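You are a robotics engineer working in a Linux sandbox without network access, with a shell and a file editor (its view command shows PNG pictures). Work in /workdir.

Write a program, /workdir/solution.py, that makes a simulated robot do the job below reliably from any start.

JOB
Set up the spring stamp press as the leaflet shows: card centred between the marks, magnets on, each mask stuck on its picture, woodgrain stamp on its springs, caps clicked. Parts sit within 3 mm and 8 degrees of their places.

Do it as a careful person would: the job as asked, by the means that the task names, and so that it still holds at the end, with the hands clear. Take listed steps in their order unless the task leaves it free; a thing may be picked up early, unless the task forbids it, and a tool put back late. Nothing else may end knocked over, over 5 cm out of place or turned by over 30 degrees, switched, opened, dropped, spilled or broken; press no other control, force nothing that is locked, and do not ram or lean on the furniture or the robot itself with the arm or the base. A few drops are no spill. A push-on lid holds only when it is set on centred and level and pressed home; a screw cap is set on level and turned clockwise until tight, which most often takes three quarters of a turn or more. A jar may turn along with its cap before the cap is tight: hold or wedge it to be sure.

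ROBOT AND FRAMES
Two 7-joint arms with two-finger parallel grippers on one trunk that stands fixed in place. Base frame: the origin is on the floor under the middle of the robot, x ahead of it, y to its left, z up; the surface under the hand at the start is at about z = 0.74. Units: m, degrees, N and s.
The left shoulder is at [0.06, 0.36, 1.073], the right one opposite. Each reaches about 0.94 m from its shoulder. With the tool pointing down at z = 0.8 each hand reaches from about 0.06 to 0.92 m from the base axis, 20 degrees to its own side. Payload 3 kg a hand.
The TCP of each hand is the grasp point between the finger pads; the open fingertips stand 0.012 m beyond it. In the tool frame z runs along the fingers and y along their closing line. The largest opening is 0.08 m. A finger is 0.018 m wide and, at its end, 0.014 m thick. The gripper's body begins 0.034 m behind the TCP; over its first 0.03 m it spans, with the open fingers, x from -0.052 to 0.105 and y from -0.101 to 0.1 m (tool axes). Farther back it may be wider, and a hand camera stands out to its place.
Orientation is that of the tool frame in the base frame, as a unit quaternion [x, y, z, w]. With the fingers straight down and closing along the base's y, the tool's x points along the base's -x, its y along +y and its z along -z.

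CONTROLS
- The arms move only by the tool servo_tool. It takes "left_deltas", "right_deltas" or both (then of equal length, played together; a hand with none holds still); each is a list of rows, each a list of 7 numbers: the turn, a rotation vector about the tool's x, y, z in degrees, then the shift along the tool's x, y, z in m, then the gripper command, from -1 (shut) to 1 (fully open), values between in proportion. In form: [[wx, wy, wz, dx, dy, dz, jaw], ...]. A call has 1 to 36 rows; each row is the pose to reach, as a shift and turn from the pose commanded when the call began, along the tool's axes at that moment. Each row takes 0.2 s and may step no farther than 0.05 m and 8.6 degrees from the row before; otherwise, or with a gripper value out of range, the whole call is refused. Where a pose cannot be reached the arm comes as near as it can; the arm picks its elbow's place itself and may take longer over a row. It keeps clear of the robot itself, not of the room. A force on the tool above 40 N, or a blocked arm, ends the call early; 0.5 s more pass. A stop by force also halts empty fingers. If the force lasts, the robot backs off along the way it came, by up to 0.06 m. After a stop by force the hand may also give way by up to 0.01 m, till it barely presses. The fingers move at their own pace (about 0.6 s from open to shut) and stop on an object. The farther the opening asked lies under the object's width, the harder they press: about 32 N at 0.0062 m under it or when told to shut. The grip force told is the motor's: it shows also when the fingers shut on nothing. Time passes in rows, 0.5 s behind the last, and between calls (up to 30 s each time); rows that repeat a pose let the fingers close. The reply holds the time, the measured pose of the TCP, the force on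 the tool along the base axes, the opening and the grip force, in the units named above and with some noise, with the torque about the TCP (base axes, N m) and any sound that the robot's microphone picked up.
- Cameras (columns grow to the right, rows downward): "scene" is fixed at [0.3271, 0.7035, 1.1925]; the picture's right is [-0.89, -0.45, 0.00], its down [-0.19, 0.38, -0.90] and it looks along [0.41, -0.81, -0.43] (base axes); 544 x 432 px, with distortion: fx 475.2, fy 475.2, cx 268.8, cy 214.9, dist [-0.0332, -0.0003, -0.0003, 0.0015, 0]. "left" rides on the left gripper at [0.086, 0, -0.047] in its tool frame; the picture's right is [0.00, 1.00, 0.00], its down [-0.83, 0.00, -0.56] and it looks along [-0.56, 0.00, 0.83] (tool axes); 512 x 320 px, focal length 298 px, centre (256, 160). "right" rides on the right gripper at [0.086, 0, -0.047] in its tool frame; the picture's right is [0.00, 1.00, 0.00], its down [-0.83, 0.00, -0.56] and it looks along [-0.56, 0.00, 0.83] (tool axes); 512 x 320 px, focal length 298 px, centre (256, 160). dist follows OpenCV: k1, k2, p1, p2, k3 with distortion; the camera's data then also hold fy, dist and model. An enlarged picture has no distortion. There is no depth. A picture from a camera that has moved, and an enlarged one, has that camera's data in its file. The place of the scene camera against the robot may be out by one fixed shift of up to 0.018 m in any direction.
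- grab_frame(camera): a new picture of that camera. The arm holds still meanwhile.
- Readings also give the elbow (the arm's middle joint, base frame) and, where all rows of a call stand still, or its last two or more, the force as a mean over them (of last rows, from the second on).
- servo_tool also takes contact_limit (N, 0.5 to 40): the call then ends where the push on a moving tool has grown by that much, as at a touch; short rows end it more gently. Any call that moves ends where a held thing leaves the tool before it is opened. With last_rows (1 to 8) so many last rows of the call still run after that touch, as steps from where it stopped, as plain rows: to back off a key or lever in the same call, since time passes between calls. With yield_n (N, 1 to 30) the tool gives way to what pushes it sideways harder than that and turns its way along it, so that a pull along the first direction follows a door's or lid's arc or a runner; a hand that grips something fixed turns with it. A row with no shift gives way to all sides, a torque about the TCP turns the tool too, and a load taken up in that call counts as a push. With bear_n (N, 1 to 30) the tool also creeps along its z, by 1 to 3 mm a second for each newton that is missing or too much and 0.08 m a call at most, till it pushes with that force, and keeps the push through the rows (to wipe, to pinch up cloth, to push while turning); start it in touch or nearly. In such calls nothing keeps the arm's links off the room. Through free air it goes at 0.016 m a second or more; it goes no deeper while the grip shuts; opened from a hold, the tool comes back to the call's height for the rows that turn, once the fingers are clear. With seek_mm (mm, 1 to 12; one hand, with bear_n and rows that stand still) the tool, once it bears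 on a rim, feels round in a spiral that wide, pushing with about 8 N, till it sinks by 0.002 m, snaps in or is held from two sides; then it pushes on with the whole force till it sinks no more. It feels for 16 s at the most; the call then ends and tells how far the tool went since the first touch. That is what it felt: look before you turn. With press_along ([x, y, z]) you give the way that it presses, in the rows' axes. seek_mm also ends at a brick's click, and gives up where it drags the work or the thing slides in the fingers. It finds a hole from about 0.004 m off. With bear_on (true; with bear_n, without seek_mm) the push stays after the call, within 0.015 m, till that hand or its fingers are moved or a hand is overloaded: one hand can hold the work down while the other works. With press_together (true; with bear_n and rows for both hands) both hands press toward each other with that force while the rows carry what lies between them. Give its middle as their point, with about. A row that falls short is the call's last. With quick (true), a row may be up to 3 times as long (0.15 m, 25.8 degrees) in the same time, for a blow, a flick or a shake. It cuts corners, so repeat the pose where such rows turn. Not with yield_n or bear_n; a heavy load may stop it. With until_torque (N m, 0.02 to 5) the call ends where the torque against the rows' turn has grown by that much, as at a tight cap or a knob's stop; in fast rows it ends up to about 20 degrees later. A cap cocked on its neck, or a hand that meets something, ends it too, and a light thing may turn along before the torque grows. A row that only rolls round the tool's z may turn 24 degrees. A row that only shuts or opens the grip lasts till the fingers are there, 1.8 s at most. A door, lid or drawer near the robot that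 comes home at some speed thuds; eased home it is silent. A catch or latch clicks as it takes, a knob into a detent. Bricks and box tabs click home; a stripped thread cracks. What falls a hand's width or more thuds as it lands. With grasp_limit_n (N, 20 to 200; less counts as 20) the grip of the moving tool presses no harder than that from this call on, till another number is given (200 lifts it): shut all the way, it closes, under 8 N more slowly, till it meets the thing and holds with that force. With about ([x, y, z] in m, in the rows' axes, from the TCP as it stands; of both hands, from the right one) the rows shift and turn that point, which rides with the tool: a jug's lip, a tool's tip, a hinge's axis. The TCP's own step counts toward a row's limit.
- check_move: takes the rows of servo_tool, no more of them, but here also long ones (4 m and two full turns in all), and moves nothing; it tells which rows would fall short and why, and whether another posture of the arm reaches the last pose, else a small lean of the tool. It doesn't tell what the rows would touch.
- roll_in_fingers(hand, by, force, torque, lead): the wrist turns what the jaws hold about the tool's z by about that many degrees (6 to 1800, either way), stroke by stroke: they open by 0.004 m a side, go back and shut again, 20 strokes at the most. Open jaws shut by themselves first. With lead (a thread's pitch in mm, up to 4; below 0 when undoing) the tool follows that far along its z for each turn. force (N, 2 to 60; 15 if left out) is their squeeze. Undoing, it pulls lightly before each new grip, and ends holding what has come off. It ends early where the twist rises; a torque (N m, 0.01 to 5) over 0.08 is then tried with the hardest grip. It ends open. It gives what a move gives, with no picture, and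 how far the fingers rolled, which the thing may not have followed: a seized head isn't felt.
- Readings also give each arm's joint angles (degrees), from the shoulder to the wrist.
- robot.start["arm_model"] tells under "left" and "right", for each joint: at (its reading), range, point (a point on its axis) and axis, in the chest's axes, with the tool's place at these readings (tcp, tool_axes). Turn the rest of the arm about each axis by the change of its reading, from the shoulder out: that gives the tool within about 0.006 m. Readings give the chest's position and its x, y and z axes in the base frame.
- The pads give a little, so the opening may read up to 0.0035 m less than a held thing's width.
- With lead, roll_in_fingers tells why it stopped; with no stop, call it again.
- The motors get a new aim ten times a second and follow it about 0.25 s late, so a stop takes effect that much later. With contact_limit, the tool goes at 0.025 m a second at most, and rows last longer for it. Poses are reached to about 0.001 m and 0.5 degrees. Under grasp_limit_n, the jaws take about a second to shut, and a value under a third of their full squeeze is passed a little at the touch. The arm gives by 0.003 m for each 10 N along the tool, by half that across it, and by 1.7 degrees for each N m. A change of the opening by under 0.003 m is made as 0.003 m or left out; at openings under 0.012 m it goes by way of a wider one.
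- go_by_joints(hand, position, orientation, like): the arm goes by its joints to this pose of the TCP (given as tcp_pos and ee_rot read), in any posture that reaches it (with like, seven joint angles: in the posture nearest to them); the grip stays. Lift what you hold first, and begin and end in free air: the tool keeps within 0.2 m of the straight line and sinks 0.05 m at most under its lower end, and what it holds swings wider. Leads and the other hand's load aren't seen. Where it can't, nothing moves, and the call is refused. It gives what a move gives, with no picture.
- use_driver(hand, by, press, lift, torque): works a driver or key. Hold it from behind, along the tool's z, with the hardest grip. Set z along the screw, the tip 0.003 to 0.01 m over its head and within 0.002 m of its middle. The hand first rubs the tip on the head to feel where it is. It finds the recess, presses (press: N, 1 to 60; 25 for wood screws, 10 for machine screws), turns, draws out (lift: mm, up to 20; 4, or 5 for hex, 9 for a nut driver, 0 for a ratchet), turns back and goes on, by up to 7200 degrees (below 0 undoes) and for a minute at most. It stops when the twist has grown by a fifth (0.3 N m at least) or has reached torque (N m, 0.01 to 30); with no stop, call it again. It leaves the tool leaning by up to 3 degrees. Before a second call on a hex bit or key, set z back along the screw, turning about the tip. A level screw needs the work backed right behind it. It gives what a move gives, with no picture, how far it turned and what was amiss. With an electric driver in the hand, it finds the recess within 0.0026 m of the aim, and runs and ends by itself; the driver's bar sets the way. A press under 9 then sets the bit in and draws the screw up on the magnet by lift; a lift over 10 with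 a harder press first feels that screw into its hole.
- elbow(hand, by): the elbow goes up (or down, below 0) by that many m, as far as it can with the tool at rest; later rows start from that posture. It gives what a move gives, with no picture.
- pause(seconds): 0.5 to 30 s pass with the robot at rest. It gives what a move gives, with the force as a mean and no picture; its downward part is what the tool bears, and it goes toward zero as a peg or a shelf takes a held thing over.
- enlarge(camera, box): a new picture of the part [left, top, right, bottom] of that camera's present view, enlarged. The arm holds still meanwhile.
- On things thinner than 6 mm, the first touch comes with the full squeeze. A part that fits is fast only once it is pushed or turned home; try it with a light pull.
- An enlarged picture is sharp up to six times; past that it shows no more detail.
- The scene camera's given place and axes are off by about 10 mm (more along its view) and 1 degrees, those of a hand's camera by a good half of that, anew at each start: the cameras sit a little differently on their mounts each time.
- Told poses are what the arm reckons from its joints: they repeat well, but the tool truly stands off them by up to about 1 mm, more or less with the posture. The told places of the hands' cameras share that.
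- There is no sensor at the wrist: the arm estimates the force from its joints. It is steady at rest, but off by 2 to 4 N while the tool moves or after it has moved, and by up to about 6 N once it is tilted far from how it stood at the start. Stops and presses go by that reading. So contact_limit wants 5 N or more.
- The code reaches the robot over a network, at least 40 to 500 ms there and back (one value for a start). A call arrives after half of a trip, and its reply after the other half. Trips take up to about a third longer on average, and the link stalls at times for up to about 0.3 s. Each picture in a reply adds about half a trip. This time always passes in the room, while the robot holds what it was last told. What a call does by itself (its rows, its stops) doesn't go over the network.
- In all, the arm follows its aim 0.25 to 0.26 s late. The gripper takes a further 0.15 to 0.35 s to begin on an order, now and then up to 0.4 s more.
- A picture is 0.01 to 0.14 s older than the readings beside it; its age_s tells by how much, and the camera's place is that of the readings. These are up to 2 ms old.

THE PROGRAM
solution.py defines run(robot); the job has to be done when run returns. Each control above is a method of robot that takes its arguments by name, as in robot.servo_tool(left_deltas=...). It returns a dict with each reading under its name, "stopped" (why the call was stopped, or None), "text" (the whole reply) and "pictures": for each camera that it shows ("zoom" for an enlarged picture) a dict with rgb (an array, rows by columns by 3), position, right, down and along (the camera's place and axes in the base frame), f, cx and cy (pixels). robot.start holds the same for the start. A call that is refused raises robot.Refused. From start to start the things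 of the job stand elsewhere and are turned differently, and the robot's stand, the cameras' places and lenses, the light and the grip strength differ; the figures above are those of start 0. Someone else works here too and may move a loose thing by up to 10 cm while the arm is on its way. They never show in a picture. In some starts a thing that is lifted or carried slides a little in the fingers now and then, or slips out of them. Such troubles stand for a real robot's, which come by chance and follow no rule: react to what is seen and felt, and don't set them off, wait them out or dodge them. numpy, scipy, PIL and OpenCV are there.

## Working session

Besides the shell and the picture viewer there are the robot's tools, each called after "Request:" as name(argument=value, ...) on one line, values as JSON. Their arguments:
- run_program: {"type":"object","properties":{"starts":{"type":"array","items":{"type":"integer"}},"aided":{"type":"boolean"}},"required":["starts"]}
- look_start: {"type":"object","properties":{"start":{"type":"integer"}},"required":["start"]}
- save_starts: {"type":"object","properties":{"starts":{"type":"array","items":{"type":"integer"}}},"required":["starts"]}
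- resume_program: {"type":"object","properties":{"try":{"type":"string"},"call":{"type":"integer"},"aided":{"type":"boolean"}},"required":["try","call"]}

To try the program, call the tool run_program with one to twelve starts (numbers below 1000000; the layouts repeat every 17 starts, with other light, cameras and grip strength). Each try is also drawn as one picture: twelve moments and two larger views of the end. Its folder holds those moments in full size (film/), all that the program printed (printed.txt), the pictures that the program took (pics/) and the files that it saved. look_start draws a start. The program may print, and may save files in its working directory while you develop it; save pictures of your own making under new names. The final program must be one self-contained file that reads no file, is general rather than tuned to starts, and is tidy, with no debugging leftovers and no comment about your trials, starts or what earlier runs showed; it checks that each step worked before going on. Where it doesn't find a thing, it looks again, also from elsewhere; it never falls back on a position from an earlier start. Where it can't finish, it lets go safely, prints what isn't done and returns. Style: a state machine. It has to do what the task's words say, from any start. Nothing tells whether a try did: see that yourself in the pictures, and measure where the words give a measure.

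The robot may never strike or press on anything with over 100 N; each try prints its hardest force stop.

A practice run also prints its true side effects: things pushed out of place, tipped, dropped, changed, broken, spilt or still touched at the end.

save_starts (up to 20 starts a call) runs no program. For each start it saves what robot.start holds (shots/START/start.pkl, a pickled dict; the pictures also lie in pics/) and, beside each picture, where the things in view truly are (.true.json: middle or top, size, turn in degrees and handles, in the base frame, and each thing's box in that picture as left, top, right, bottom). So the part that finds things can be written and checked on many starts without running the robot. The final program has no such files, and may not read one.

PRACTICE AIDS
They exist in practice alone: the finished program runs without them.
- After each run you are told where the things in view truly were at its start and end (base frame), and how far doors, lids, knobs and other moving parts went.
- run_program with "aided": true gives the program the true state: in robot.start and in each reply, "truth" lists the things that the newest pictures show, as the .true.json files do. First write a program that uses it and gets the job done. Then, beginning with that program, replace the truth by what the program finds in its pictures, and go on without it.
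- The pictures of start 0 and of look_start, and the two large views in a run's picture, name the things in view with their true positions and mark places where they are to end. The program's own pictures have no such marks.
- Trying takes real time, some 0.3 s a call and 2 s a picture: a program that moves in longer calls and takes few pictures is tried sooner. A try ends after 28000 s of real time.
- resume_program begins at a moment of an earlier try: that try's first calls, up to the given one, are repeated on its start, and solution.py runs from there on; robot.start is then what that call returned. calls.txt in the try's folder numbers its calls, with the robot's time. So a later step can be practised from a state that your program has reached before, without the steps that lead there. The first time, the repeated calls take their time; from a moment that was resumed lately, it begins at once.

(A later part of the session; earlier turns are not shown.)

```bash
cd /workdir && python3 -c "
from PIL import Image
for k,rng in enumerate([range(0,6),range(6,12),range(12,17)]):
    W=544+512*2
    m=Image.new('RGB',(W,432*3 if 0 else 330*len(rng)))
    for i,s in enumerate(rng):
        m.paste(Image.open(f'shots/{s}/pics/000_scene.png').crop((0,80,544,410)),(0,330*i))
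        m.paste(Image.open(f'shots/{s}/pics/000_left.png').rotate(180),(544,330*i))
        m.paste(Image.open(f'shots/{s}/pics/000_right.png').rotate(180),(544+512,330*i))
    m.save(f'v/mont{k}.png')
"
python3 - <<'E'
import json
for s in range(17):
    th={}
    print('---',s)
    seen=set()
    for c in ['scene','left','right']:
        for t in json.load(open(f'/workdir/shots/{s}/pics/000_{c}.true.json'))['things']:
            k=(t['name'],tuple(t['centre']))
            if k in seen: continue
            seen.add(k)
            if s<4 or t['name'] in ('spring stamp press','stamped card panel','woodgrain stamp bar','blue maple mask'): print(t['name'],t['centre'],t['size'],t['yaw'],t['foot_top_z'], {a:b for a,b in t.items() if a not in ('name','centre','size','yaw','foot_top_z','box','tilt')})
E
```

```text
--- 0
spring stamp press [0.661, 0.039, 0.773] [0.17, 0.236, 0.066] -93.0 [0.74, 0.806] {}
stamped card panel [0.648, 0.239, 0.764] [0.108, 0.14, 0.001] -120.0 [0.764, 0.765] {}
blue maple mask [0.852, 0.18, 0.755] [0.047, 0.04, 0.017] -123.0 [0.747, 0.764] {}
blue birch mask [0.841, 0.291, 0.756] [0.033, 0.034, 0.017] -57.0 [0.747, 0.764] {}
blue beech mask [0.842, 0.243, 0.756] [0.034, 0.037, 0.017] -72.0 [0.747, 0.764] {}
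blue large acorn mask [0.786, 0.263, 0.756] [0.023, 0.022, 0.017] -97.0 [0.747, 0.764] {}
blue small acorn mask [0.793, 0.204, 0.756] [0.012, 0.019, 0.017] -72.0 [0.747, 0.764] {}
woodgrain stamp bar [0.739, -0.128, 0.776] [0.052, 0.228, 0.038] -84.0 [0.757, 0.795] {}
coil spring [0.726, -0.242, 0.764] [0.014, 0.014, 0.032] -68.0 [0.748, 0.78] {}
red knob magnet [0.624, -0.283, 0.758] [0.019, 0.019, 0.02] -68.0 [0.748, 0.768] {}
coil spring [0.746, -0.293, 0.764] [0.014, 0.014, 0.032] -68.0 [0.748, 0.78] {}
red knob magnet [0.644, -0.333, 0.758] [0.019, 0.019, 0.02] -68.0 [0.748, 0.768] {}
yellow post cap [0.675, -0.262, 0.757] [0.018, 0.018, 0.018] -68.0 [0.748, 0.766] {}
yellow post cap [0.695, -0.313, 0.757] [0.018, 0.018, 0.018] -68.0 [0.748, 0.766] {}
acorn cut-out [0.705, 0.392, 0.769] [0.028, 0.003, 0.048] -90.0 [0.745, 0.793] {}
green beech leaf cut-out [0.775, 0.392, 0.787] [0.035, 0.003, 0.084] -90.0 [0.745, 0.829] {}
--- 1
spring stamp press [0.607, -0.008, 0.773] [0.17, 0.236, 0.066] -89.0 [0.74, 0.806] {}
stamped card panel [0.517, 0.159, 0.764] [0.108, 0.14, 0.001] -88.0 [0.764, 0.765] {}
blue maple mask [0.722, 0.152, 0.756] [0.047, 0.04, 0.017] -111.0 [0.747, 0.764] {}
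blue birch mask [0.727, 0.248, 0.756] [0.033, 0.034, 0.017] -66.0 [0.747, 0.764] {}
blue beech mask [0.72, 0.2, 0.756] [0.034, 0.037, 0.017] -81.0 [0.747, 0.764] {}
blue large acorn mask [0.668, 0.229, 0.756] [0.023, 0.022, 0.017] -106.0 [0.747, 0.764] {}
blue small acorn mask [0.666, 0.169, 0.756] [0.012, 0.019, 0.017] -81.0 [0.747, 0.764] {}
woodgrain stamp bar [0.669, -0.18, 0.776] [0.052, 0.228, 0.038] -101.0 [0.757, 0.795] {}
coil spring [0.702, -0.333, 0.764] [0.014, 0.014, 0.032] -101.0 [0.748, 0.78] {}
red knob magnet [0.6, -0.295, 0.758] [0.019, 0.019, 0.02] 72.0 [0.748, 0.768] {}
coil spring [0.692, -0.386, 0.764] [0.014, 0.014, 0.032] -101.0 [0.748, 0.78] {}
red knob magnet [0.584, -0.365, 0.758] [0.019, 0.019, 0.02] -101.0 [0.748, 0.768] {}
yellow post cap [0.648, -0.322, 0.757] [0.018, 0.018, 0.018] -101.0 [0.748, 0.766] {}
yellow post cap [0.638, -0.375, 0.757] [0.018, 0.018, 0.018] -101.0 [0.748, 0.766] {}
card rest [0.527, 0.159, 0.752] [0.062, 0.074, 0.024] -88.0 [0.74, 0.764] {}
stamp rest [0.669, -0.18, 0.75] [0.068, 0.224, 0.02] -101.0 [0.74, 0.76] {}
--- 2
spring stamp press [0.705, -0.005, 0.773] [0.17, 0.236, 0.066] -92.0 [0.74, 0.806] {}
stamped card panel [0.591, 0.162, 0.764] [0.108, 0.14, 0.001] -98.0 [0.764, 0.765] {}
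blue maple mask [0.826, 0.15, 0.756] [0.047, 0.04, 0.017] -106.0 [0.747, 0.764] {}
blue birch mask [0.823, 0.246, 0.756] [0.033, 0.034, 0.017] -61.0 [0.747, 0.764] {}
blue beech mask [0.821, 0.198, 0.756] [0.034, 0.037, 0.017] -76.0 [0.747, 0.764] {}
blue large acorn mask [0.767, 0.222, 0.756] [0.023, 0.022, 0.017] -101.0 [0.747, 0.764] {}
blue small acorn mask [0.769, 0.162, 0.756] [0.012, 0.019, 0.017] -76.0 [0.747, 0.764] {}
woodgrain stamp bar [0.548, -0.281, 0.759] [0.052, 0.228, 0.038] 4.0 [0.74, 0.778] {}
coil spring [0.817, -0.294, 0.764] [0.014, 0.014, 0.032] -82.0 [0.748, 0.78] {}
red knob magnet [0.708, -0.31, 0.758] [0.019, 0.019, 0.02] -82.0 [0.748, 0.768] {}
coil spring [0.837, -0.35, 0.764] [0.014, 0.014, 0.032] 156.0 [0.748, 0.78] {}
red knob magnet [0.716, -0.364, 0.758] [0.019, 0.019, 0.02] -82.0 [0.748, 0.768] {}
yellow post cap [0.744, -0.304, 0.757] [0.018, 0.018, 0.018] -159.0 [0.748, 0.766] {}
yellow post cap [0.771, -0.355, 0.757] [0.018, 0.018, 0.018] -82.0 [0.748, 0.766] {}
peg board [0.767, -0.329, 0.75] [0.104, 0.16, 0.02] -82.0 [0.74, 0.76] {}
stamp rest [0.71, -0.18, 0.75] [0.068, 0.224, 0.02] -90.0 [0.74, 0.76] {}
--- 3
spring stamp press [0.66, 0.022, 0.773] [0.17, 0.236, 0.066] -96.0 [0.74, 0.806] {}
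stamped card panel [0.583, 0.214, 0.764] [0.108, 0.14, 0.001] -67.0 [0.764, 0.765] {}
blue maple mask [0.823, 0.18, 0.756] [0.047, 0.04, 0.017] -115.0 [0.747, 0.764] {}
blue birch mask [0.834, 0.275, 0.756] [0.033, 0.034, 0.017] -70.0 [0.747, 0.764] {}
blue beech mask [0.824, 0.228, 0.756] [0.034, 0.037, 0.017] -85.0 [0.747, 0.764] {}
blue large acorn mask [0.774, 0.26, 0.756] [0.023, 0.022, 0.017] -110.0 [0.747, 0.764] {}
blue small acorn mask [0.768, 0.2, 0.756] [0.012, 0.019, 0.017] -85.0 [0.747, 0.764] {}
woodgrain stamp bar [0.697, -0.134, 0.776] [0.052, 0.228, 0.038] -91.0 [0.757, 0.795] {}
coil spring [0.793, -0.284, 0.764] [0.014, 0.014, 0.032] -95.0 [0.748, 0.78] {}
red knob magnet [0.719, -0.221, 0.758] [0.019, 0.019, 0.02] -123.0 [0.748, 0.768] {}
coil spring [0.782, -0.327, 0.764] [0.014, 0.014, 0.032] -123.0 [0.748, 0.78] {}
red knob magnet [0.69, -0.267, 0.758] [0.019, 0.019, 0.02] -123.0 [0.748, 0.768] {}
yellow post cap [0.765, -0.252, 0.757] [0.018, 0.018, 0.018] -123.0 [0.748, 0.766] {}
yellow post cap [0.717, -0.295, 0.757] [0.018, 0.018, 0.018] -122.0 [0.748, 0.766] {}
stamp rest [0.697, -0.134, 0.75] [0.068, 0.224, 0.02] -91.0 [0.74, 0.76] {}
peg board [0.751, -0.274, 0.75] [0.104, 0.16, 0.02] -123.0 [0.74, 0.76] {}
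--- 4
spring stamp press [0.611, -0.074, 0.773] [0.17, 0.236, 0.066] -86.0 [0.74, 0.806] {}
stamped card panel [0.442, 0.114, 0.764] [0.108, 0.14, 0.001] -97.0 [0.764, 0.765] {}
blue maple mask [0.722, 0.108, 0.756] [0.047, 0.04, 0.017] -116.0 [0.747, 0.764] {}
woodgrain stamp bar [0.548, -0.239, 0.776] [0.052, 0.228, 0.038] -89.0 [0.757, 0.795] {}
--- 5
spring stamp press [0.666, 0.047, 0.773] [0.17, 0.236, 0.066] -88.0 [0.74, 0.806] {}
stamped card panel [0.62, 0.276, 0.764] [0.108, 0.14, 0.001] -84.0 [0.764, 0.765] {}
blue maple mask [0.804, 0.21, 0.756] [0.047, 0.04, 0.017] -100.0 [0.747, 0.764] {}
woodgrain stamp bar [0.692, -0.121, 0.776] [0.052, 0.228, 0.038] -82.0 [0.757, 0.795] {}
--- 6
spring stamp press [0.566, -0.064, 0.773] [0.17, 0.236, 0.066] -84.0 [0.74, 0.806] {}
stamped card panel [0.522, 0.169, 0.764] [0.108, 0.14, 0.001] -94.0 [0.764, 0.765] {}
blue maple mask [0.706, 0.092, 0.756] [0.047, 0.04, 0.017] -117.0 [0.747, 0.764] {}
woodgrain stamp bar [0.448, -0.3, 0.762] [0.052, 0.228, 0.038] 7.0 [0.74, 0.785] {}
--- 7
spring stamp press [0.662, 0.02, 0.773] [0.17, 0.236, 0.066] -93.0 [0.74, 0.806] {}
stamped card panel [0.535, 0.229, 0.764] [0.108, 0.14, 0.001] -69.0 [0.764, 0.765] {}
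blue maple mask [0.776, 0.177, 0.756] [0.047, 0.04, 0.017] -128.0 [0.747, 0.764] {}
woodgrain stamp bar [0.688, -0.141, 0.776] [0.052, 0.228, 0.038] -93.0 [0.757, 0.795] {}
--- 8
spring stamp press [0.753, 0.024, 0.773] [0.17, 0.236, 0.066] -91.0 [0.74, 0.806] {}
stamped card panel [0.668, 0.23, 0.764] [0.108, 0.14, 0.001] -98.0 [0.764, 0.765] {}
blue maple mask [0.827, 0.202, 0.756] [0.047, 0.04, 0.017] -116.0 [0.747, 0.764] {}
woodgrain stamp bar [0.738, -0.132, 0.776] [0.052, 0.228, 0.038] -83.0 [0.757, 0.795] {}
--- 9
spring stamp press [0.716, -0.116, 0.773] [0.17, 0.236, 0.066] -89.0 [0.74, 0.806] {}
blue maple mask [0.83, 0.058, 0.756] [0.047, 0.04, 0.017] -114.0 [0.747, 0.764] {}
woodgrain stamp bar [0.841, -0.337, 0.76] [0.052, 0.228, 0.038] -19.0 [0.74, 0.781] {}
--- 10
spring stamp press [0.665, 0.039, 0.773] [0.17, 0.236, 0.066] -89.0 [0.74, 0.806] {}
stamped card panel [0.656, 0.213, 0.764] [0.108, 0.14, 0.001] -105.0 [0.764, 0.765] {}
blue maple mask [0.825, 0.207, 0.756] [0.047, 0.04, 0.017] -109.0 [0.747, 0.764] {}
woodgrain stamp bar [0.718, -0.165, 0.766] [0.052, 0.228, 0.038] 88.0 [0.739, 0.793] {}
--- 11
spring stamp press [0.685, -0.055, 0.773] [0.17, 0.236, 0.066] -89.0 [0.74, 0.806] {}
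stamped card panel [0.562, 0.102, 0.764] [0.108, 0.14, 0.001] -90.0 [0.764, 0.765] {}
blue maple mask [0.824, 0.091, 0.756] [0.047, 0.04, 0.017] -107.0 [0.747, 0.764] {}
woodgrain stamp bar [0.707, -0.207, 0.776] [0.052, 0.228, 0.038] -94.0 [0.757, 0.795] {}
--- 12
spring stamp press [0.661, 0.013, 0.773] [0.17, 0.236, 0.066] -90.0 [0.74, 0.806] {}
stamped card panel [0.54, 0.236, 0.764] [0.108, 0.14, 0.001] -104.0 [0.764, 0.765] {}
blue maple mask [0.768, 0.208, 0.756] [0.047, 0.04, 0.017] -114.0 [0.747, 0.764] {}
woodgrain stamp bar [0.555, -0.136, 0.776] [0.052, 0.228, 0.038] -86.0 [0.757, 0.795] {}
--- 13
spring stamp press [0.757, 0.022, 0.773] [0.17, 0.236, 0.066] -83.0 [0.74, 0.806] {}
stamped card panel [0.609, 0.216, 0.764] [0.108, 0.14, 0.001] -100.0 [0.764, 0.765] {}
blue maple mask [0.858, 0.189, 0.756] [0.047, 0.04, 0.017] -101.0 [0.747, 0.764] {}
woodgrain stamp bar [0.742, -0.147, 0.776] [0.052, 0.228, 0.038] -91.0 [0.757, 0.795] {}
--- 14
spring stamp press [0.636, -0.022, 0.773] [0.17, 0.236, 0.066] -88.0 [0.74, 0.806] {}
stamped card panel [0.507, 0.164, 0.764] [0.108, 0.14, 0.001] -75.0 [0.764, 0.765] {}
blue maple mask [0.795, 0.139, 0.756] [0.047, 0.04, 0.017] -118.0 [0.747, 0.764] {}
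woodgrain stamp bar [0.737, -0.351, 0.76] [0.052, 0.228, 0.038] -1.0 [0.739, 0.781] {}
--- 15
spring stamp press [0.661, 0.035, 0.773] [0.17, 0.236, 0.066] -85.0 [0.74, 0.806] {}
stamped card panel [0.552, 0.235, 0.764] [0.108, 0.14, 0.001] -90.0 [0.764, 0.765] {}
blue maple mask [0.783, 0.191, 0.756] [0.047, 0.04, 0.017] -112.0 [0.747, 0.764] {}
woodgrain stamp bar [0.662, -0.149, 0.776] [0.052, 0.228, 0.038] -92.0 [0.757, 0.795] {}
--- 16
spring stamp press [0.661, 0.043, 0.773] [0.17, 0.236, 0.066] -92.0 [0.74, 0.806] {}
stamped card panel [0.57, 0.265, 0.764] [0.108, 0.14, 0.001] -82.0 [0.764, 0.765] {}
blue maple mask [0.769, 0.192, 0.756] [0.047, 0.04, 0.017] -114.0 [0.747, 0.764] {}
woodgrain stamp bar [0.622, -0.128, 0.776] [0.052, 0.228, 0.038] -89.0 [0.757, 0.795] {}
```

View /workdir/v/mont0.png

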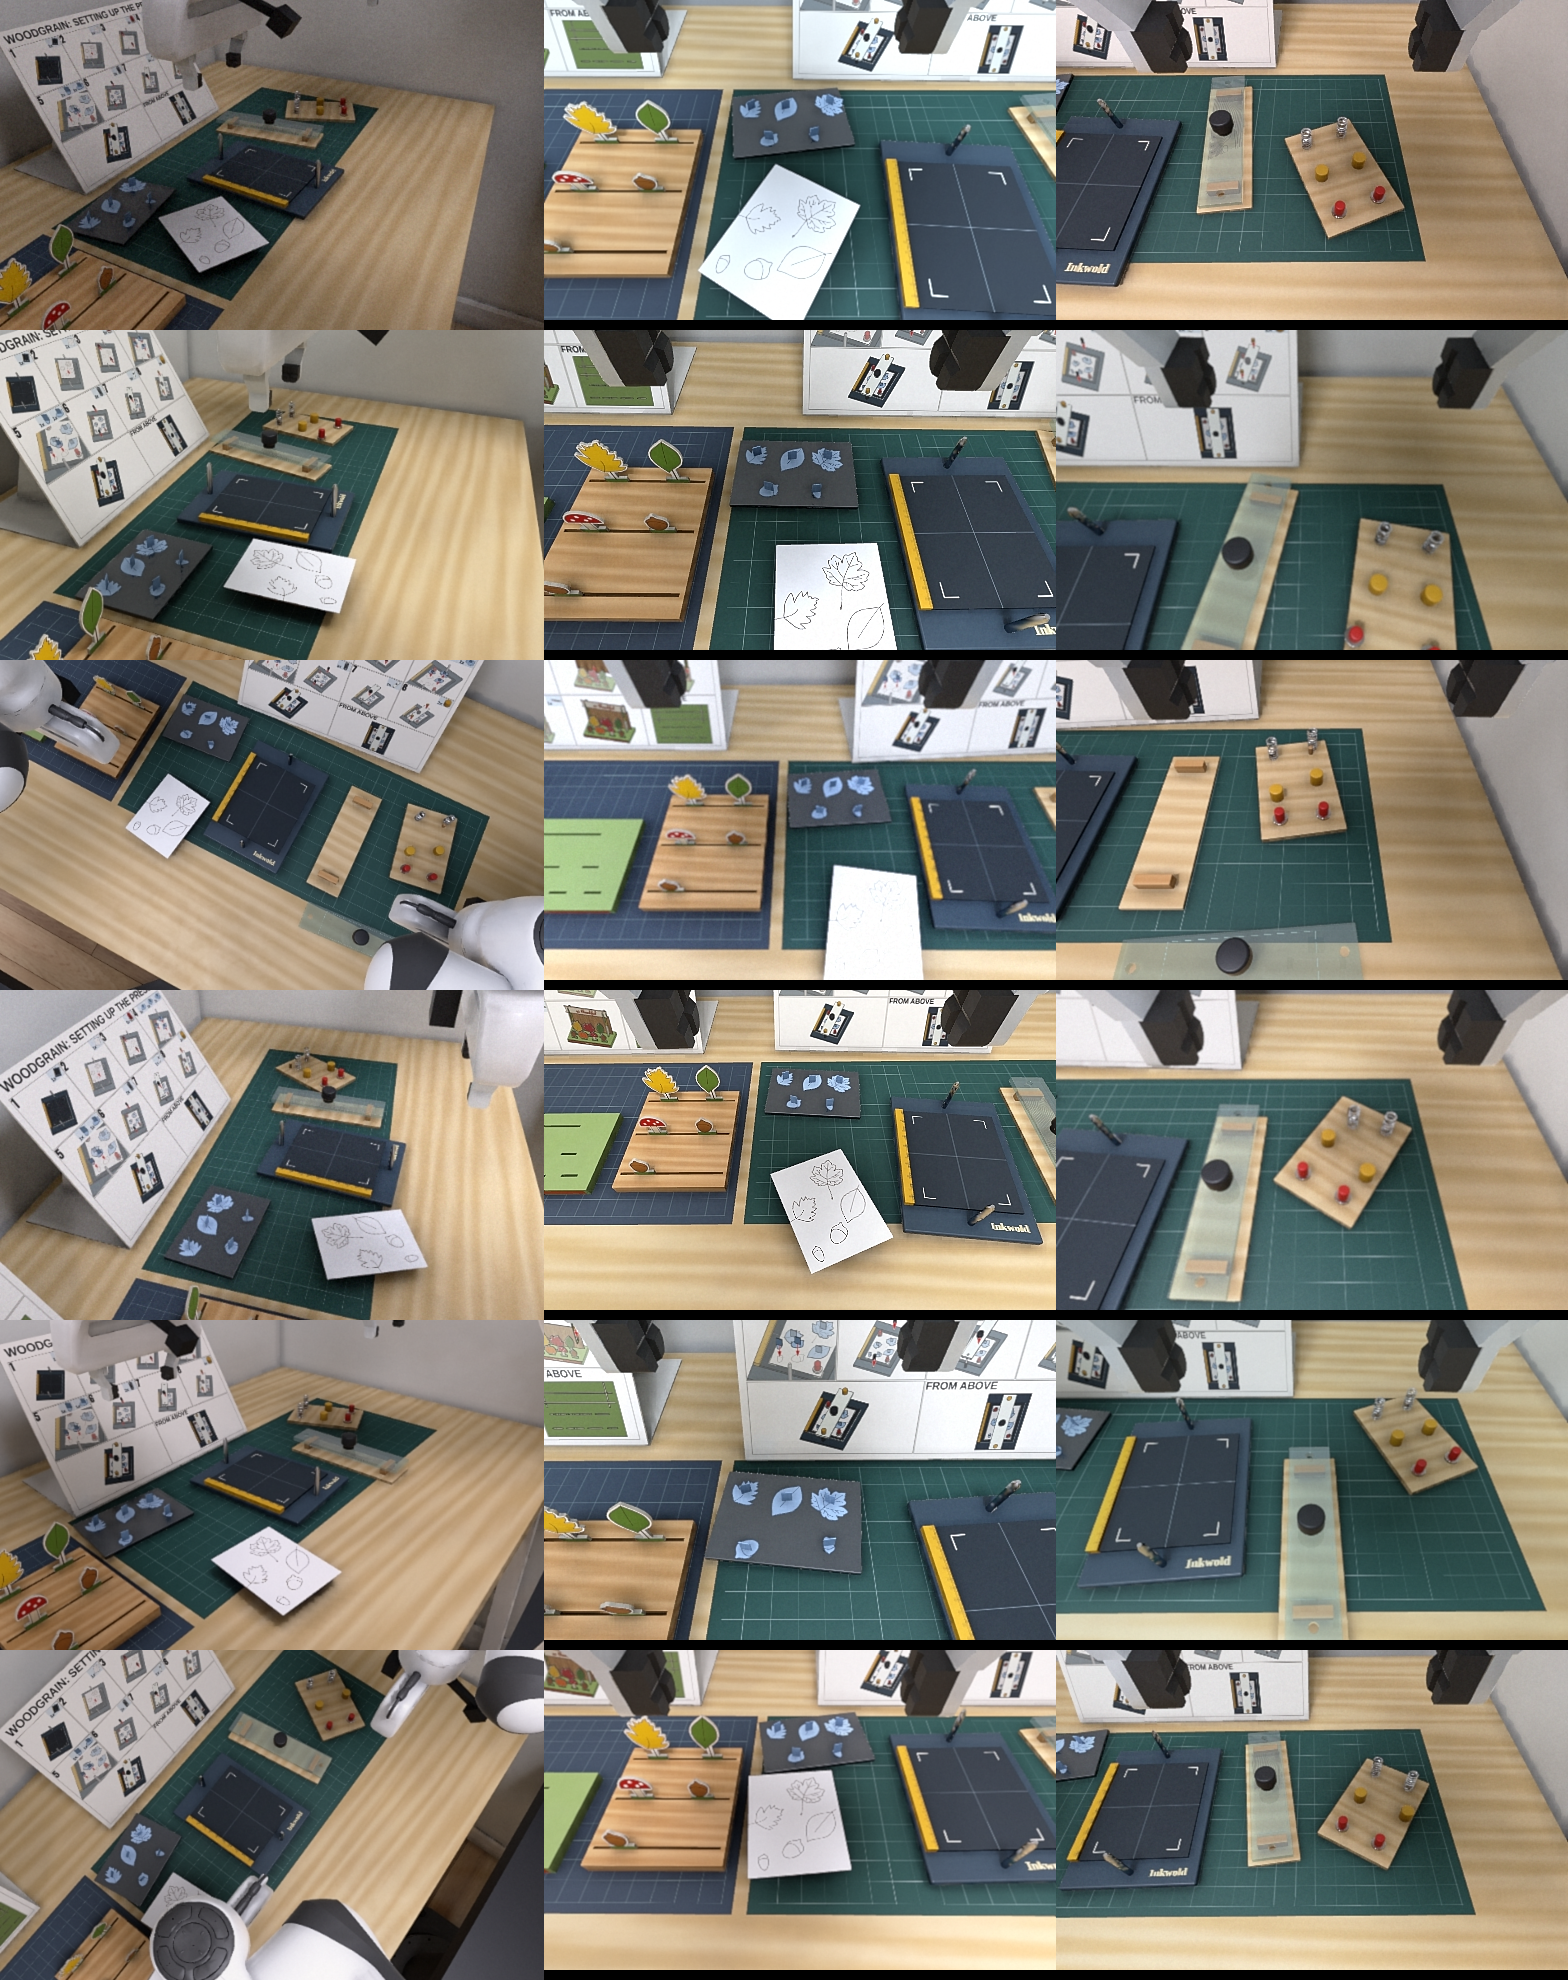

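View /workdir/v/mont1.png

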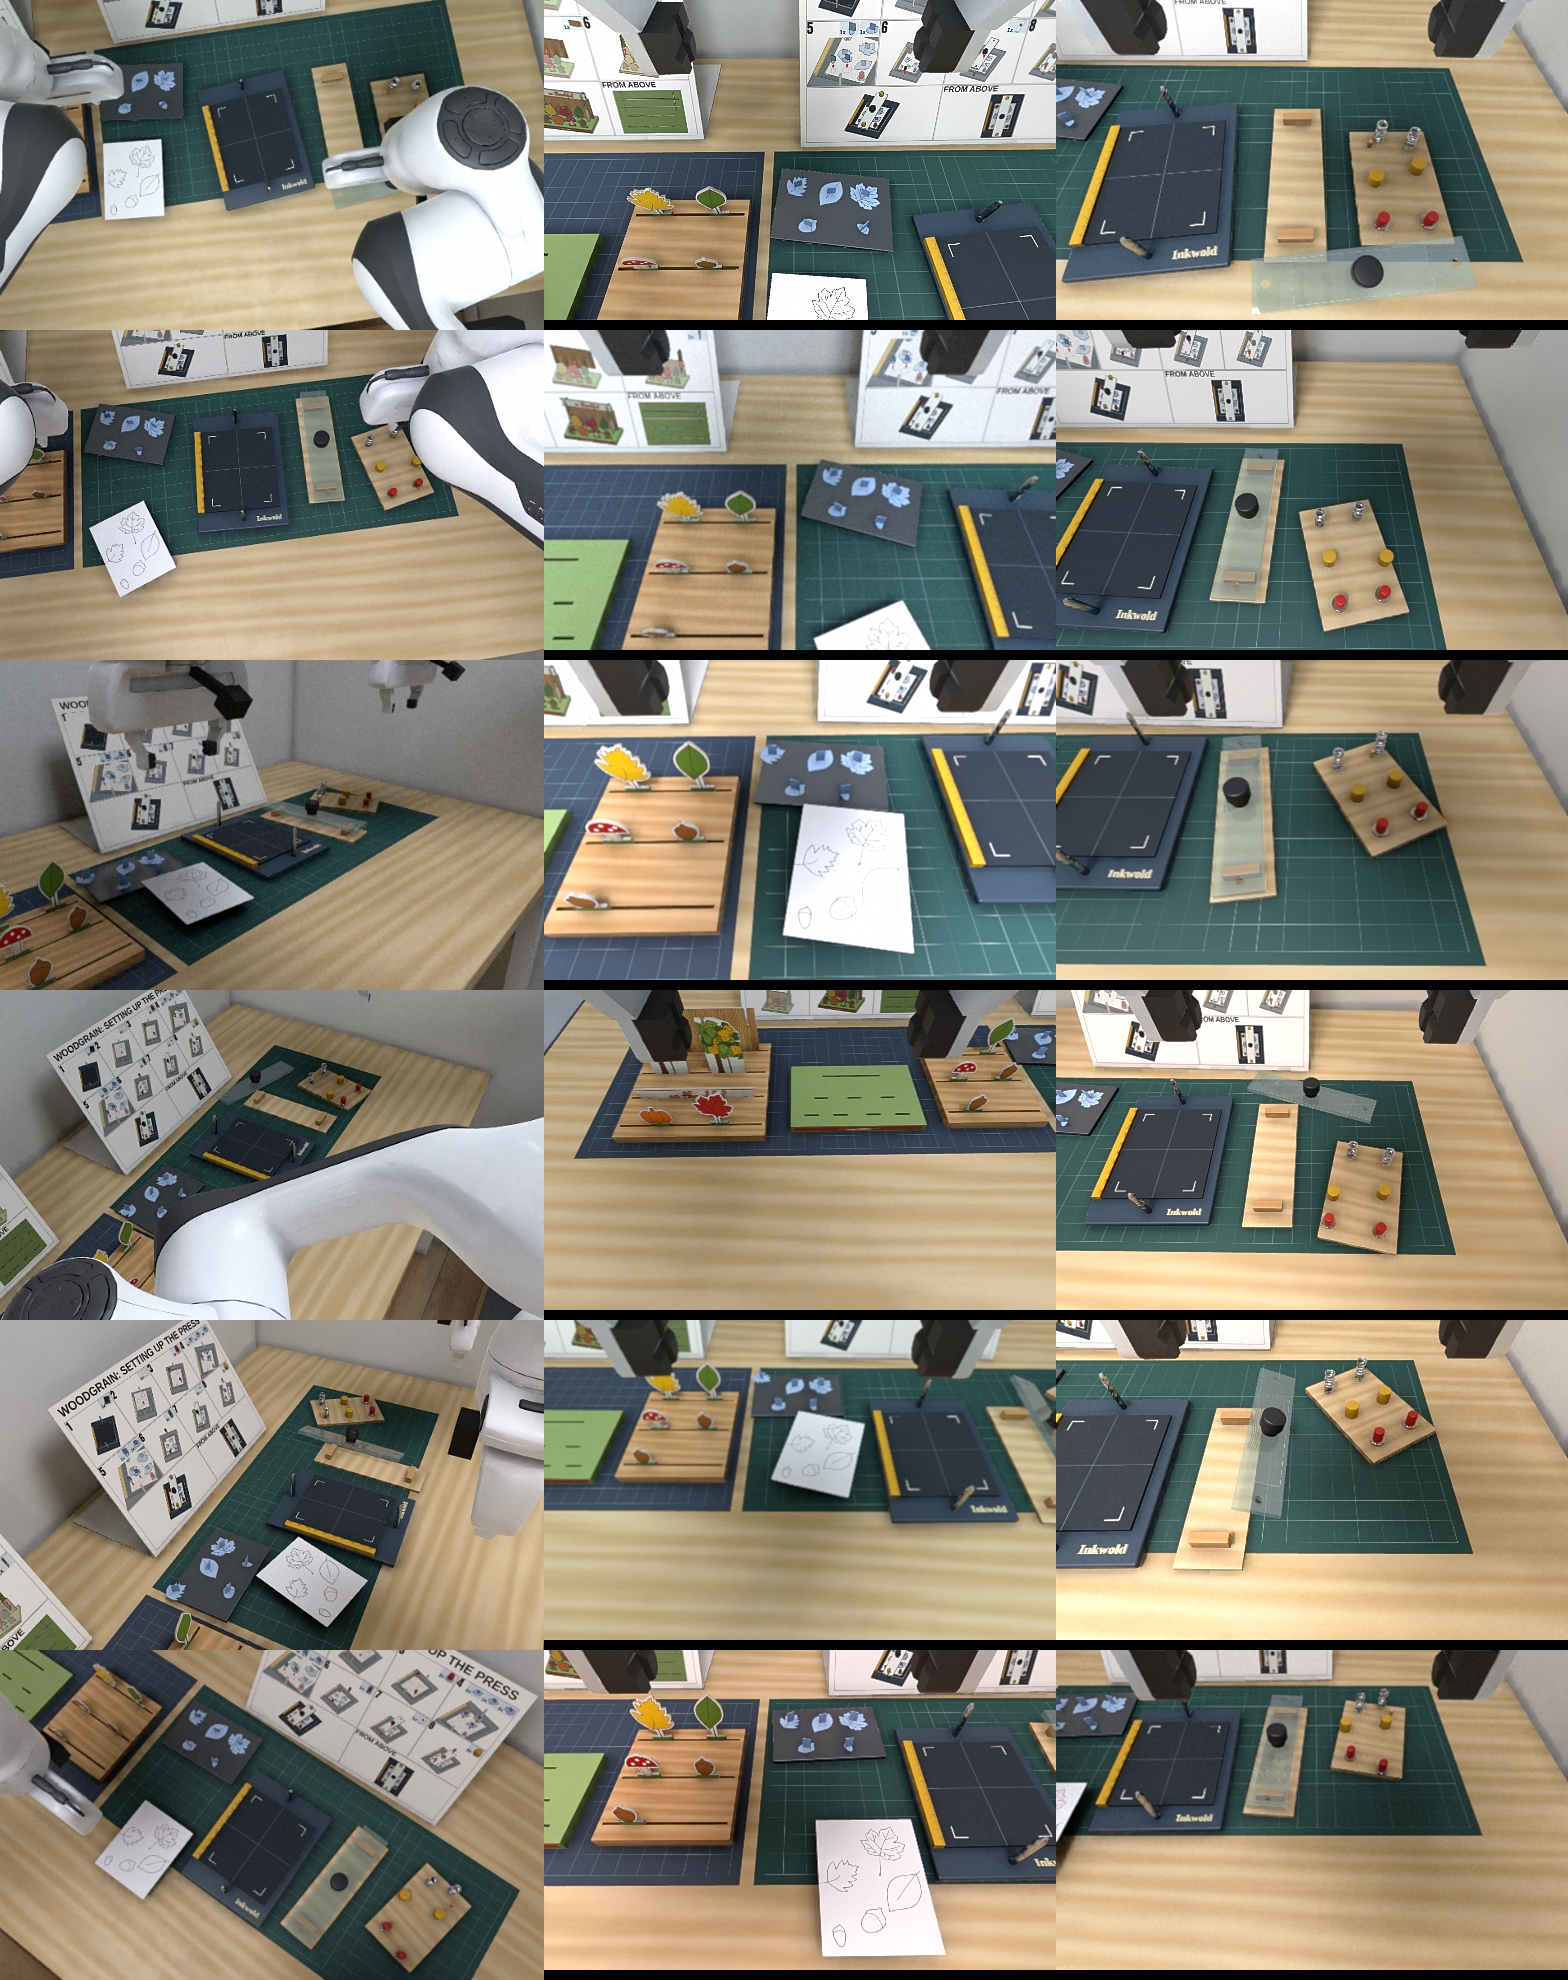

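View /workdir/v/mont2.png

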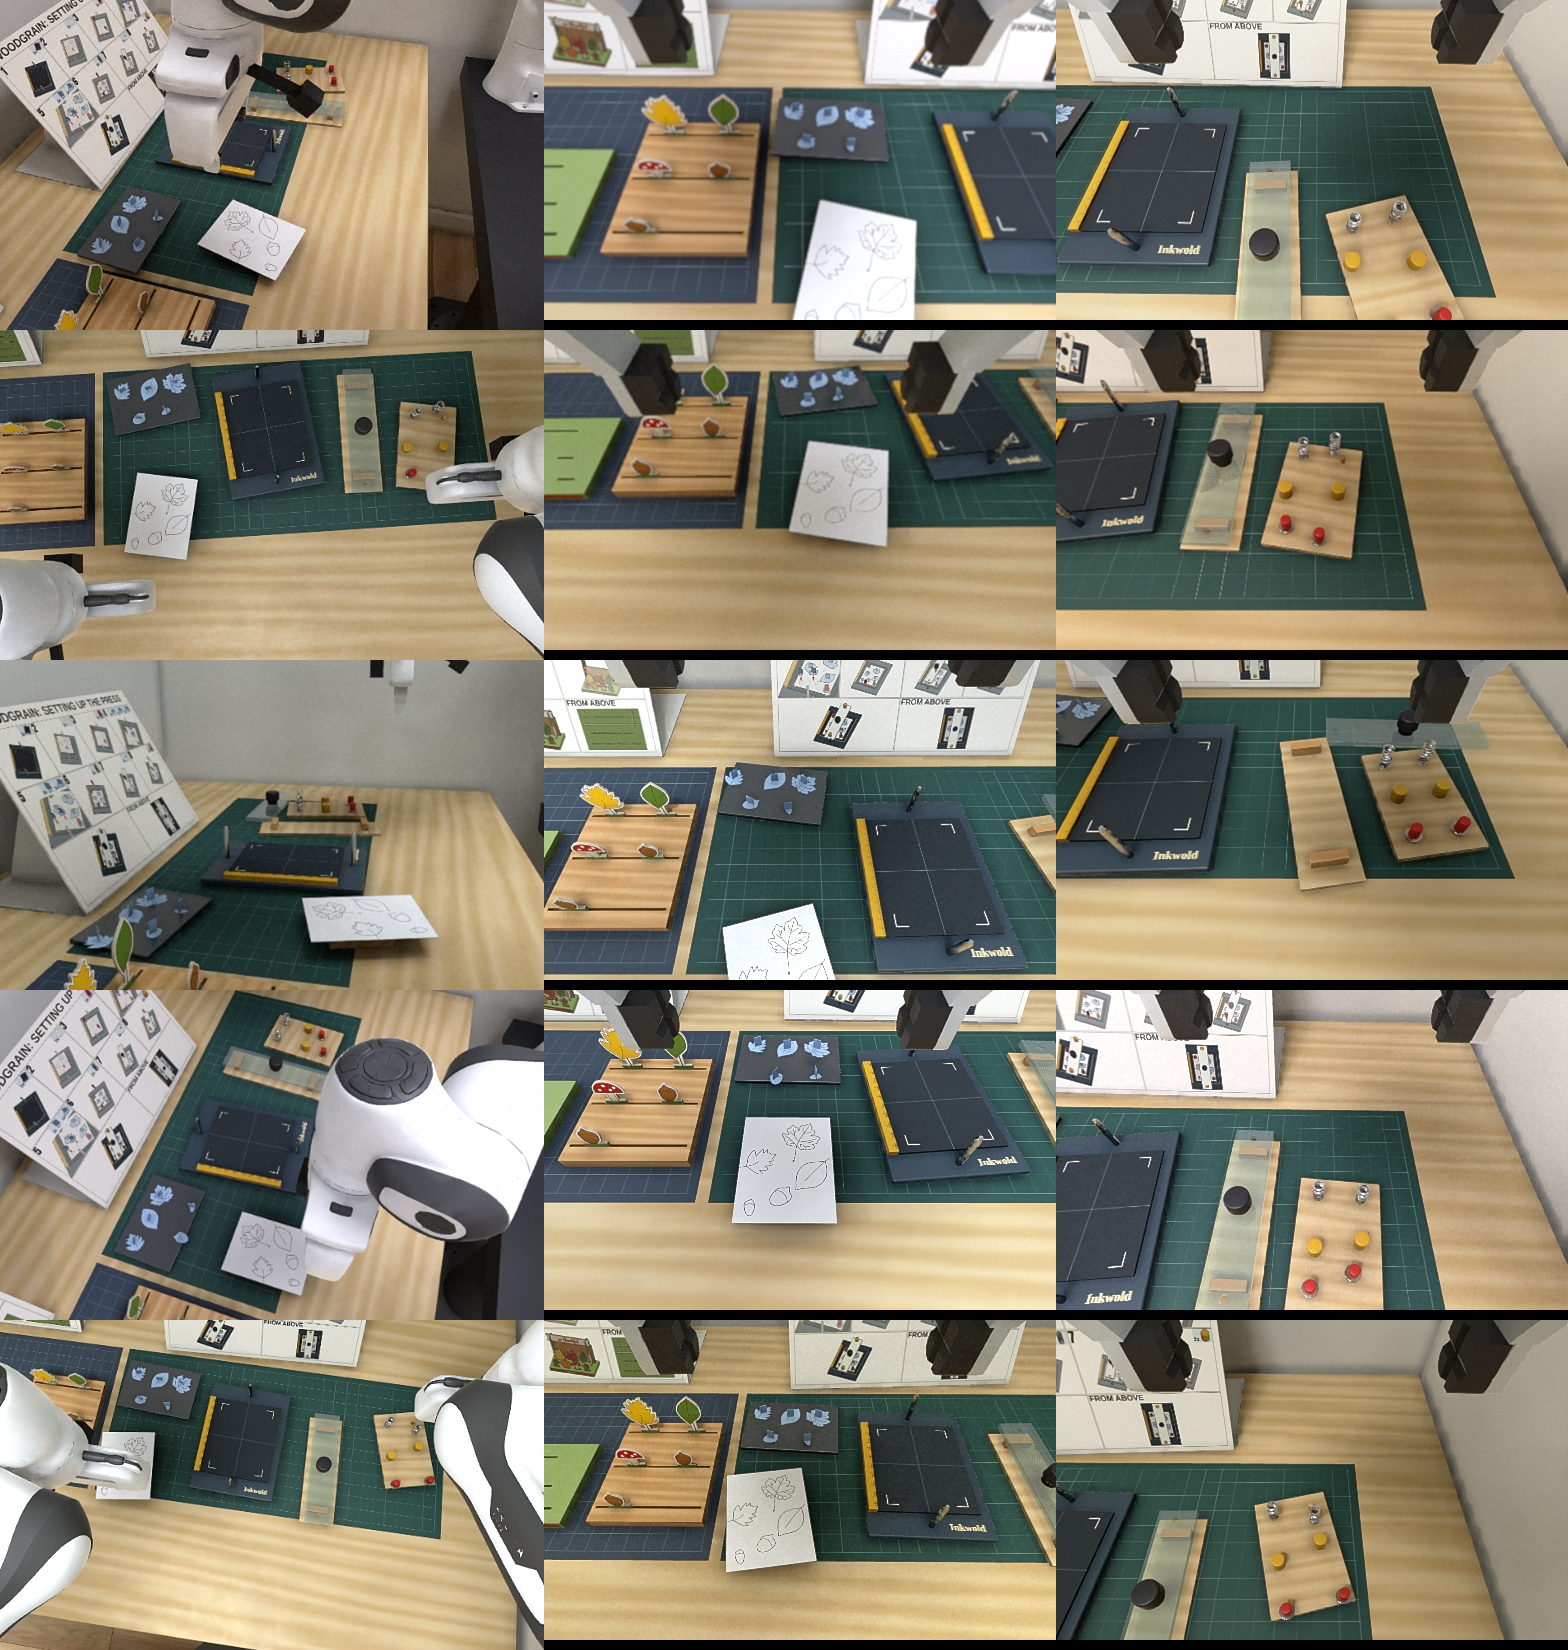

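```bash
cd /workdir && python3 - <<'E'
import json,pickle,numpy as np
from scipy.spatial.transform import Rotation as Ro
np.set_printoptions(precision=3,suppress=True,linewidth=200)
for s in range(17):
    S=pickle.load(open(f'shots/{s}/start.pkl','rb'))
    out=f'{s:2d} chest {np.array(S["chest position"])} '
    for h in ['left','right']:
        p=S['pictures'][h]; R=Ro.from_quat(S[h+'_ee_rot']).as_matrix(); t=np.array(S[h+'_tcp_pos'])
        out+=f"| {h[0]} {t} cam {R.T@(p['position']-t)} al {R.T@p['along']} r {R.T@p['right']} f {p['f']} {p['rgb'].shape[:2]} {p.get('dist','')}"
    print(out)
E
python3 - <<'E'
import json
names=set()
for s in range(17):
    seen={}
    for c in ['scene','left','right']:
        for t in json.load(open(f'/workdir/shots/{s}/pics/000_{c}.true.json'))['things']:
            seen[(t['name'],tuple(t['centre']))]=t
    for t in seen.values():
        if t['name'] not in names:
            names.add(t['name']); print(s,t)
        elif t.get('tilt',0)!=0: print('   tilt',s,t['name'],t['centre'],t['yaw'],t['tilt'],t['foot_top_z'])
E
```

```text
 0 chest [-0.    -0.     1.073] | l [0.634 0.232 1.01 ] cam [ 0.086 -0.    -0.047] al [-0.562  0.     0.827] r [0.001 1.    0.001] f 297.6 (320, 512) | r [ 0.558 -0.244  1.031] cam [ 0.086 -0.001 -0.047] al [-0.562 -0.     0.827] r [0.001 1.    0.001] f 297.6 (320, 512) 
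 1 chest [ 0.    -0.     1.073] | l [0.532 0.192 1.017] cam [ 0.086  0.    -0.047] al [-0.564  0.002  0.826] r [ 0.     1.    -0.002] f 297.6 (320, 512) | r [ 0.641 -0.26   1.009] cam [ 0.086  0.001 -0.047] al [-0.563  0.     0.826] r [-0.001  1.    -0.001] f 297.6 (320, 512) 
 2 chest [-0.     0.     1.073] | l [0.585 0.252 1.089] cam [ 0.086 -0.    -0.047] al [-0.561  0.     0.828] r [-0.001  1.    -0.   ] f 297.6 (320, 512) | r [ 0.582 -0.355  1.011] cam [ 0.086 -0.    -0.047] al [-0.562 -0.001  0.827] r [-0.     1.     0.001] f 297.6 (320, 512) 
 3 chest [ 0.    -0.     1.073] | l [0.509 0.241 1.075] cam [ 0.086 -0.    -0.047] al [-0.563 -0.     0.826] r [-0.002  1.    -0.001] f 297.6 (320, 512) | r [ 0.629 -0.237  1.003] cam [ 0.085  0.001 -0.047] al [-0.562 -0.002  0.827] r [-0.003  1.     0.   ] f 297.6 (320, 512) 
 4 chest [-0.     0.     1.073] | l [0.641 0.147 0.993] cam [ 0.086 -0.    -0.047] al [-0.563 -0.001  0.826] r [-0.002  1.    -0.   ] f 297.6 (320, 512) | r [ 0.489 -0.235  1.014] cam [ 0.085 -0.001 -0.046] al [-0.562  0.001  0.827] r [-0.001  1.    -0.002] f 297.6 (320, 512) 
 5 chest [0.    0.    1.073] | l [0.516 0.272 1.006] cam [ 0.086 -0.    -0.047] al [-0.562 -0.001  0.827] r [-0.001  1.     0.001] f 297.6 (320, 512) | r [ 0.51  -0.188  1.057] cam [ 0.086 -0.001 -0.046] al [-0.563 -0.     0.827] r [-0.002  1.    -0.001] f 297.6 (320, 512) 
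 6 chest [-0.     0.     1.073] | l [0.597 0.182 1.07 ] cam [ 0.086 -0.    -0.047] al [-0.562  0.002  0.827] r [ 0.001  1.    -0.001] f 297.6 (320, 512) | r [ 0.454 -0.241  1.03 ] cam [ 0.086 -0.001 -0.047] al [-0.562  0.002  0.827] r [ 0.001  1.    -0.001] f 297.6 (320, 512) 
 7 chest [ 0.    -0.     1.073] | l [0.616 0.32  1.071] cam [ 0.085 -0.    -0.047] al [-0.562  0.     0.827] r [0.001 1.    0.   ] f 297.6 (320, 512) | r [ 0.57  -0.229  1.087] cam [ 0.085  0.    -0.046] al [-0.562 -0.001  0.827] r [-0.001  1.     0.   ] f 297.6 (320, 512) 
 8 chest [-0.    -0.     1.073] | l [0.624 0.279 0.986] cam [ 0.086  0.    -0.047] al [-0.562 -0.     0.827] r [-0.001  1.    -0.001] f 297.6 (320, 512) | r [ 0.606 -0.222  1.001] cam [ 0.086  0.001 -0.047] al [-0.562 -0.001  0.827] r [-0.001  1.     0.   ] f 297.6 (320, 512) 
 9 chest [-0.    -0.     1.073] | l [0.41  0.591 1.055] cam [ 0.085 -0.    -0.047] al [-0.564  0.     0.826] r [0.001 1.    0.   ] f 297.6 (320, 512) | r [ 0.555 -0.339  1.086] cam [ 0.085  0.    -0.047] al [-0.562 -0.001  0.827] r [-0.001  1.     0.   ] f 297.6 (320, 512) 
10 chest [-0.     0.     1.073] | l [0.457 0.247 1.057] cam [ 0.085  0.    -0.047] al [-0.561 -0.001  0.828] r [-0.  1.  0.] f 297.6 (320, 512) | r [ 0.543 -0.217  0.991] cam [ 0.086  0.001 -0.047] al [-0.562 -0.     0.827] r [-0.  1.  0.] f 297.6 (320, 512) 
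11 chest [-0.    -0.     1.073] | l [0.537 0.18  1.011] cam [ 0.086 -0.    -0.047] al [-0.563  0.001  0.827] r [ 0.001  1.    -0.001] f 297.6 (320, 512) | r [ 0.467 -0.258  1.032] cam [ 0.086  0.001 -0.047] al [-0.562  0.001  0.827] r [ 0.  1. -0.] f 297.6 (320, 512) 
12 chest [-0.    -0.     1.073] | l [0.548 0.295 1.025] cam [ 0.086  0.    -0.047] al [-0.562 -0.001  0.827] r [-0.     1.     0.001] f 297.6 (320, 512) | r [ 0.537 -0.184  1.037] cam [ 0.086  0.    -0.046] al [-0.563 -0.     0.827] r [0.001 1.    0.001] f 297.6 (320, 512) 
13 chest [0.    0.    1.073] | l [0.483 0.272 1.009] cam [ 0.086  0.    -0.047] al [-0.561 -0.     0.828] r [-0.  1.  0.] f 297.6 (320, 512) | r [ 0.587 -0.26   1.009] cam [ 0.086 -0.    -0.047] al [-0.563  0.001  0.827] r [ 0.     1.    -0.001] f 297.6 (320, 512) 
14 chest [ 0.    -0.     1.073] | l [0.553 0.139 1.082] cam [ 0.085 -0.    -0.047] al [-0.563  0.003  0.826] r [ 0.     1.    -0.003] f 297.6 (320, 512) | r [ 0.476 -0.211  0.981] cam [ 0.086  0.    -0.046] al [-0.562  0.001  0.827] r [-0.     1.    -0.002] f 297.6 (320, 512) 
15 chest [-0.    -0.     1.073] | l [0.468 0.224 1.006] cam [ 0.086  0.    -0.047] al [-0.562 -0.001  0.827] r [-0.001  1.     0.001] f 297.6 (320, 512) | r [ 0.618 -0.236  1.049] cam [ 0.086  0.    -0.046] al [-0.562 -0.002  0.827] r [-0.     1.     0.002] f 297.6 (320, 512) 
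16 chest [0.    0.    1.073] | l [0.477 0.217 1.067] cam [ 0.086  0.    -0.047] al [-0.561  0.001  0.828] r [ 0.001  1.    -0.001] f 297.6 (320, 512) | r [ 0.619 -0.307  1.082] cam [ 0.086 -0.    -0.047] al [-0.561  0.001  0.828] r [ 0.001  1.    -0.   ] f 297.6 (320, 512) 
0 {'name': 'spring stamp press', 'centre': [0.661, 0.039, 0.773], 'size': [0.17, 0.236, 0.066], 'yaw': -93.0, 'tilt': 0, 'foot_top_z': [0.74, 0.806], 'box': [386, 33, 512, 221]}
0 {'name': 'stamped card panel', 'centre': [0.648, 0.239, 0.764], 'size': [0.108, 0.14, 0.001], 'yaw': -120.0, 'tilt': 0, 'foot_top_z': [0.764, 0.765]}
0 {'name': 'blue maple mask', 'centre': [0.852, 0.18, 0.755], 'size': [0.047, 0.04, 0.017], 'yaw': -123.0, 'tilt': 0, 'foot_top_z': [0.747, 0.764], 'box': [499, 225, 512, 241]}
0 {'name': 'blue birch mask', 'centre': [0.841, 0.291, 0.756], 'size': [0.033, 0.034, 0.017], 'yaw': -57.0, 'tilt': 0, 'foot_top_z': [0.747, 0.764]}
0 {'name': 'blue beech mask', 'centre': [0.842, 0.243, 0.756], 'size': [0.034, 0.037, 0.017], 'yaw': -72.0, 'tilt': 0, 'foot_top_z': [0.747, 0.764]}
0 {'name': 'blue large acorn mask', 'centre': [0.786, 0.263, 0.756], 'size': [0.023, 0.022, 0.017], 'yaw': -97.0, 'tilt': 0, 'foot_top_z': [0.747, 0.764]}
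0 {'name': 'blue small acorn mask', 'centre': [0.793, 0.204, 0.756], 'size': [0.012, 0.019, 0.017], 'yaw': -72.0, 'tilt': 0, 'foot_top_z': [0.747, 0.764]}
0 {'name': 'woodgrain stamp bar', 'centre': [0.739, -0.128, 0.776], 'size': [0.052, 0.228, 0.038], 'yaw': -84.0, 'tilt': 0, 'foot_top_z': [0.757, 0.795], 'box': [322, 111, 371, 243]}
0 {'name': 'coil spring', 'centre': [0.726, -0.242, 0.764], 'size': [0.014, 0.014, 0.032], 'yaw': -68.0, 'tilt': 0, 'foot_top_z': [0.748, 0.78], 'box': [257, 170, 267, 192]}
0 {'name': 'red knob magnet', 'centre': [0.624, -0.283, 0.758], 'size': [0.019, 0.019, 0.02], 'yaw': -68.0, 'tilt': 0, 'foot_top_z': [0.748, 0.768], 'box': [221, 101, 237, 120]}
0 {'name': 'yellow post cap', 'centre': [0.675, -0.262, 0.757], 'size': [0.018, 0.018, 0.018], 'yaw': -68.0, 'tilt': 0, 'foot_top_z': [0.748, 0.766], 'box': [239, 138, 253, 156]}
0 {'name': 'acorn cut-out', 'centre': [0.705, 0.392, 0.769], 'size': [0.028, 0.003, 0.048], 'yaw': -90.0, 'tilt': 0, 'foot_top_z': [0.745, 0.793]}
0 {'name': 'green beech leaf cut-out', 'centre': [0.775, 0.392, 0.787], 'size': [0.035, 0.003, 0.084], 'yaw': -90.0, 'tilt': 0, 'foot_top_z': [0.745, 0.829]}
1 {'name': 'card rest', 'centre': [0.527, 0.159, 0.752], 'size': [0.062, 0.074, 0.024], 'yaw': -88.0, 'tilt': 0, 'foot_top_z': [0.74, 0.764]}
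1 {'name': 'stamp rest', 'centre': [0.669, -0.18, 0.75], 'size': [0.068, 0.224, 0.02], 'yaw': -101.0, 'tilt': 0, 'foot_top_z': [0.74, 0.76], 'box': [270, 0, 387, 167]}
2 {'name': 'peg board', 'centre': [0.767, -0.329, 0.75], 'size': [0.104, 0.16, 0.02], 'yaw': -82.0, 'tilt': 0, 'foot_top_z': [0.74, 0.76], 'box': [221, 138, 312, 240]}
4 {'name': 'black mask tile', 'centre': [0.705, 0.154, 0.743], 'size': [0.16, 0.11, 0.007], 'yaw': -96.0, 'tilt': 0, 'foot_top_z': [0.74, 0.747], 'box': [456, 169, 512, 232]}
   tilt 6 woodgrain stamp bar [0.448, -0.3, 0.762] 7.0 9 [0.74, 0.785]
   tilt 9 woodgrain stamp bar [0.841, -0.337, 0.76] -19.0 3 [0.74, 0.781]
9 {'name': 'red maple leaf cut-out', 'centre': [0.615, 0.715, 0.784], 'size': [0.057, 0.003, 0.077], 'yaw': -90.0, 'tilt': 0, 'foot_top_z': [0.745, 0.822]}
   tilt 10 woodgrain stamp bar [0.718, -0.165, 0.766] 88.0 20 [0.739, 0.793]
   tilt 14 woodgrain stamp bar [0.737, -0.351, 0.76] -1.0 1 [0.739, 0.781]
```

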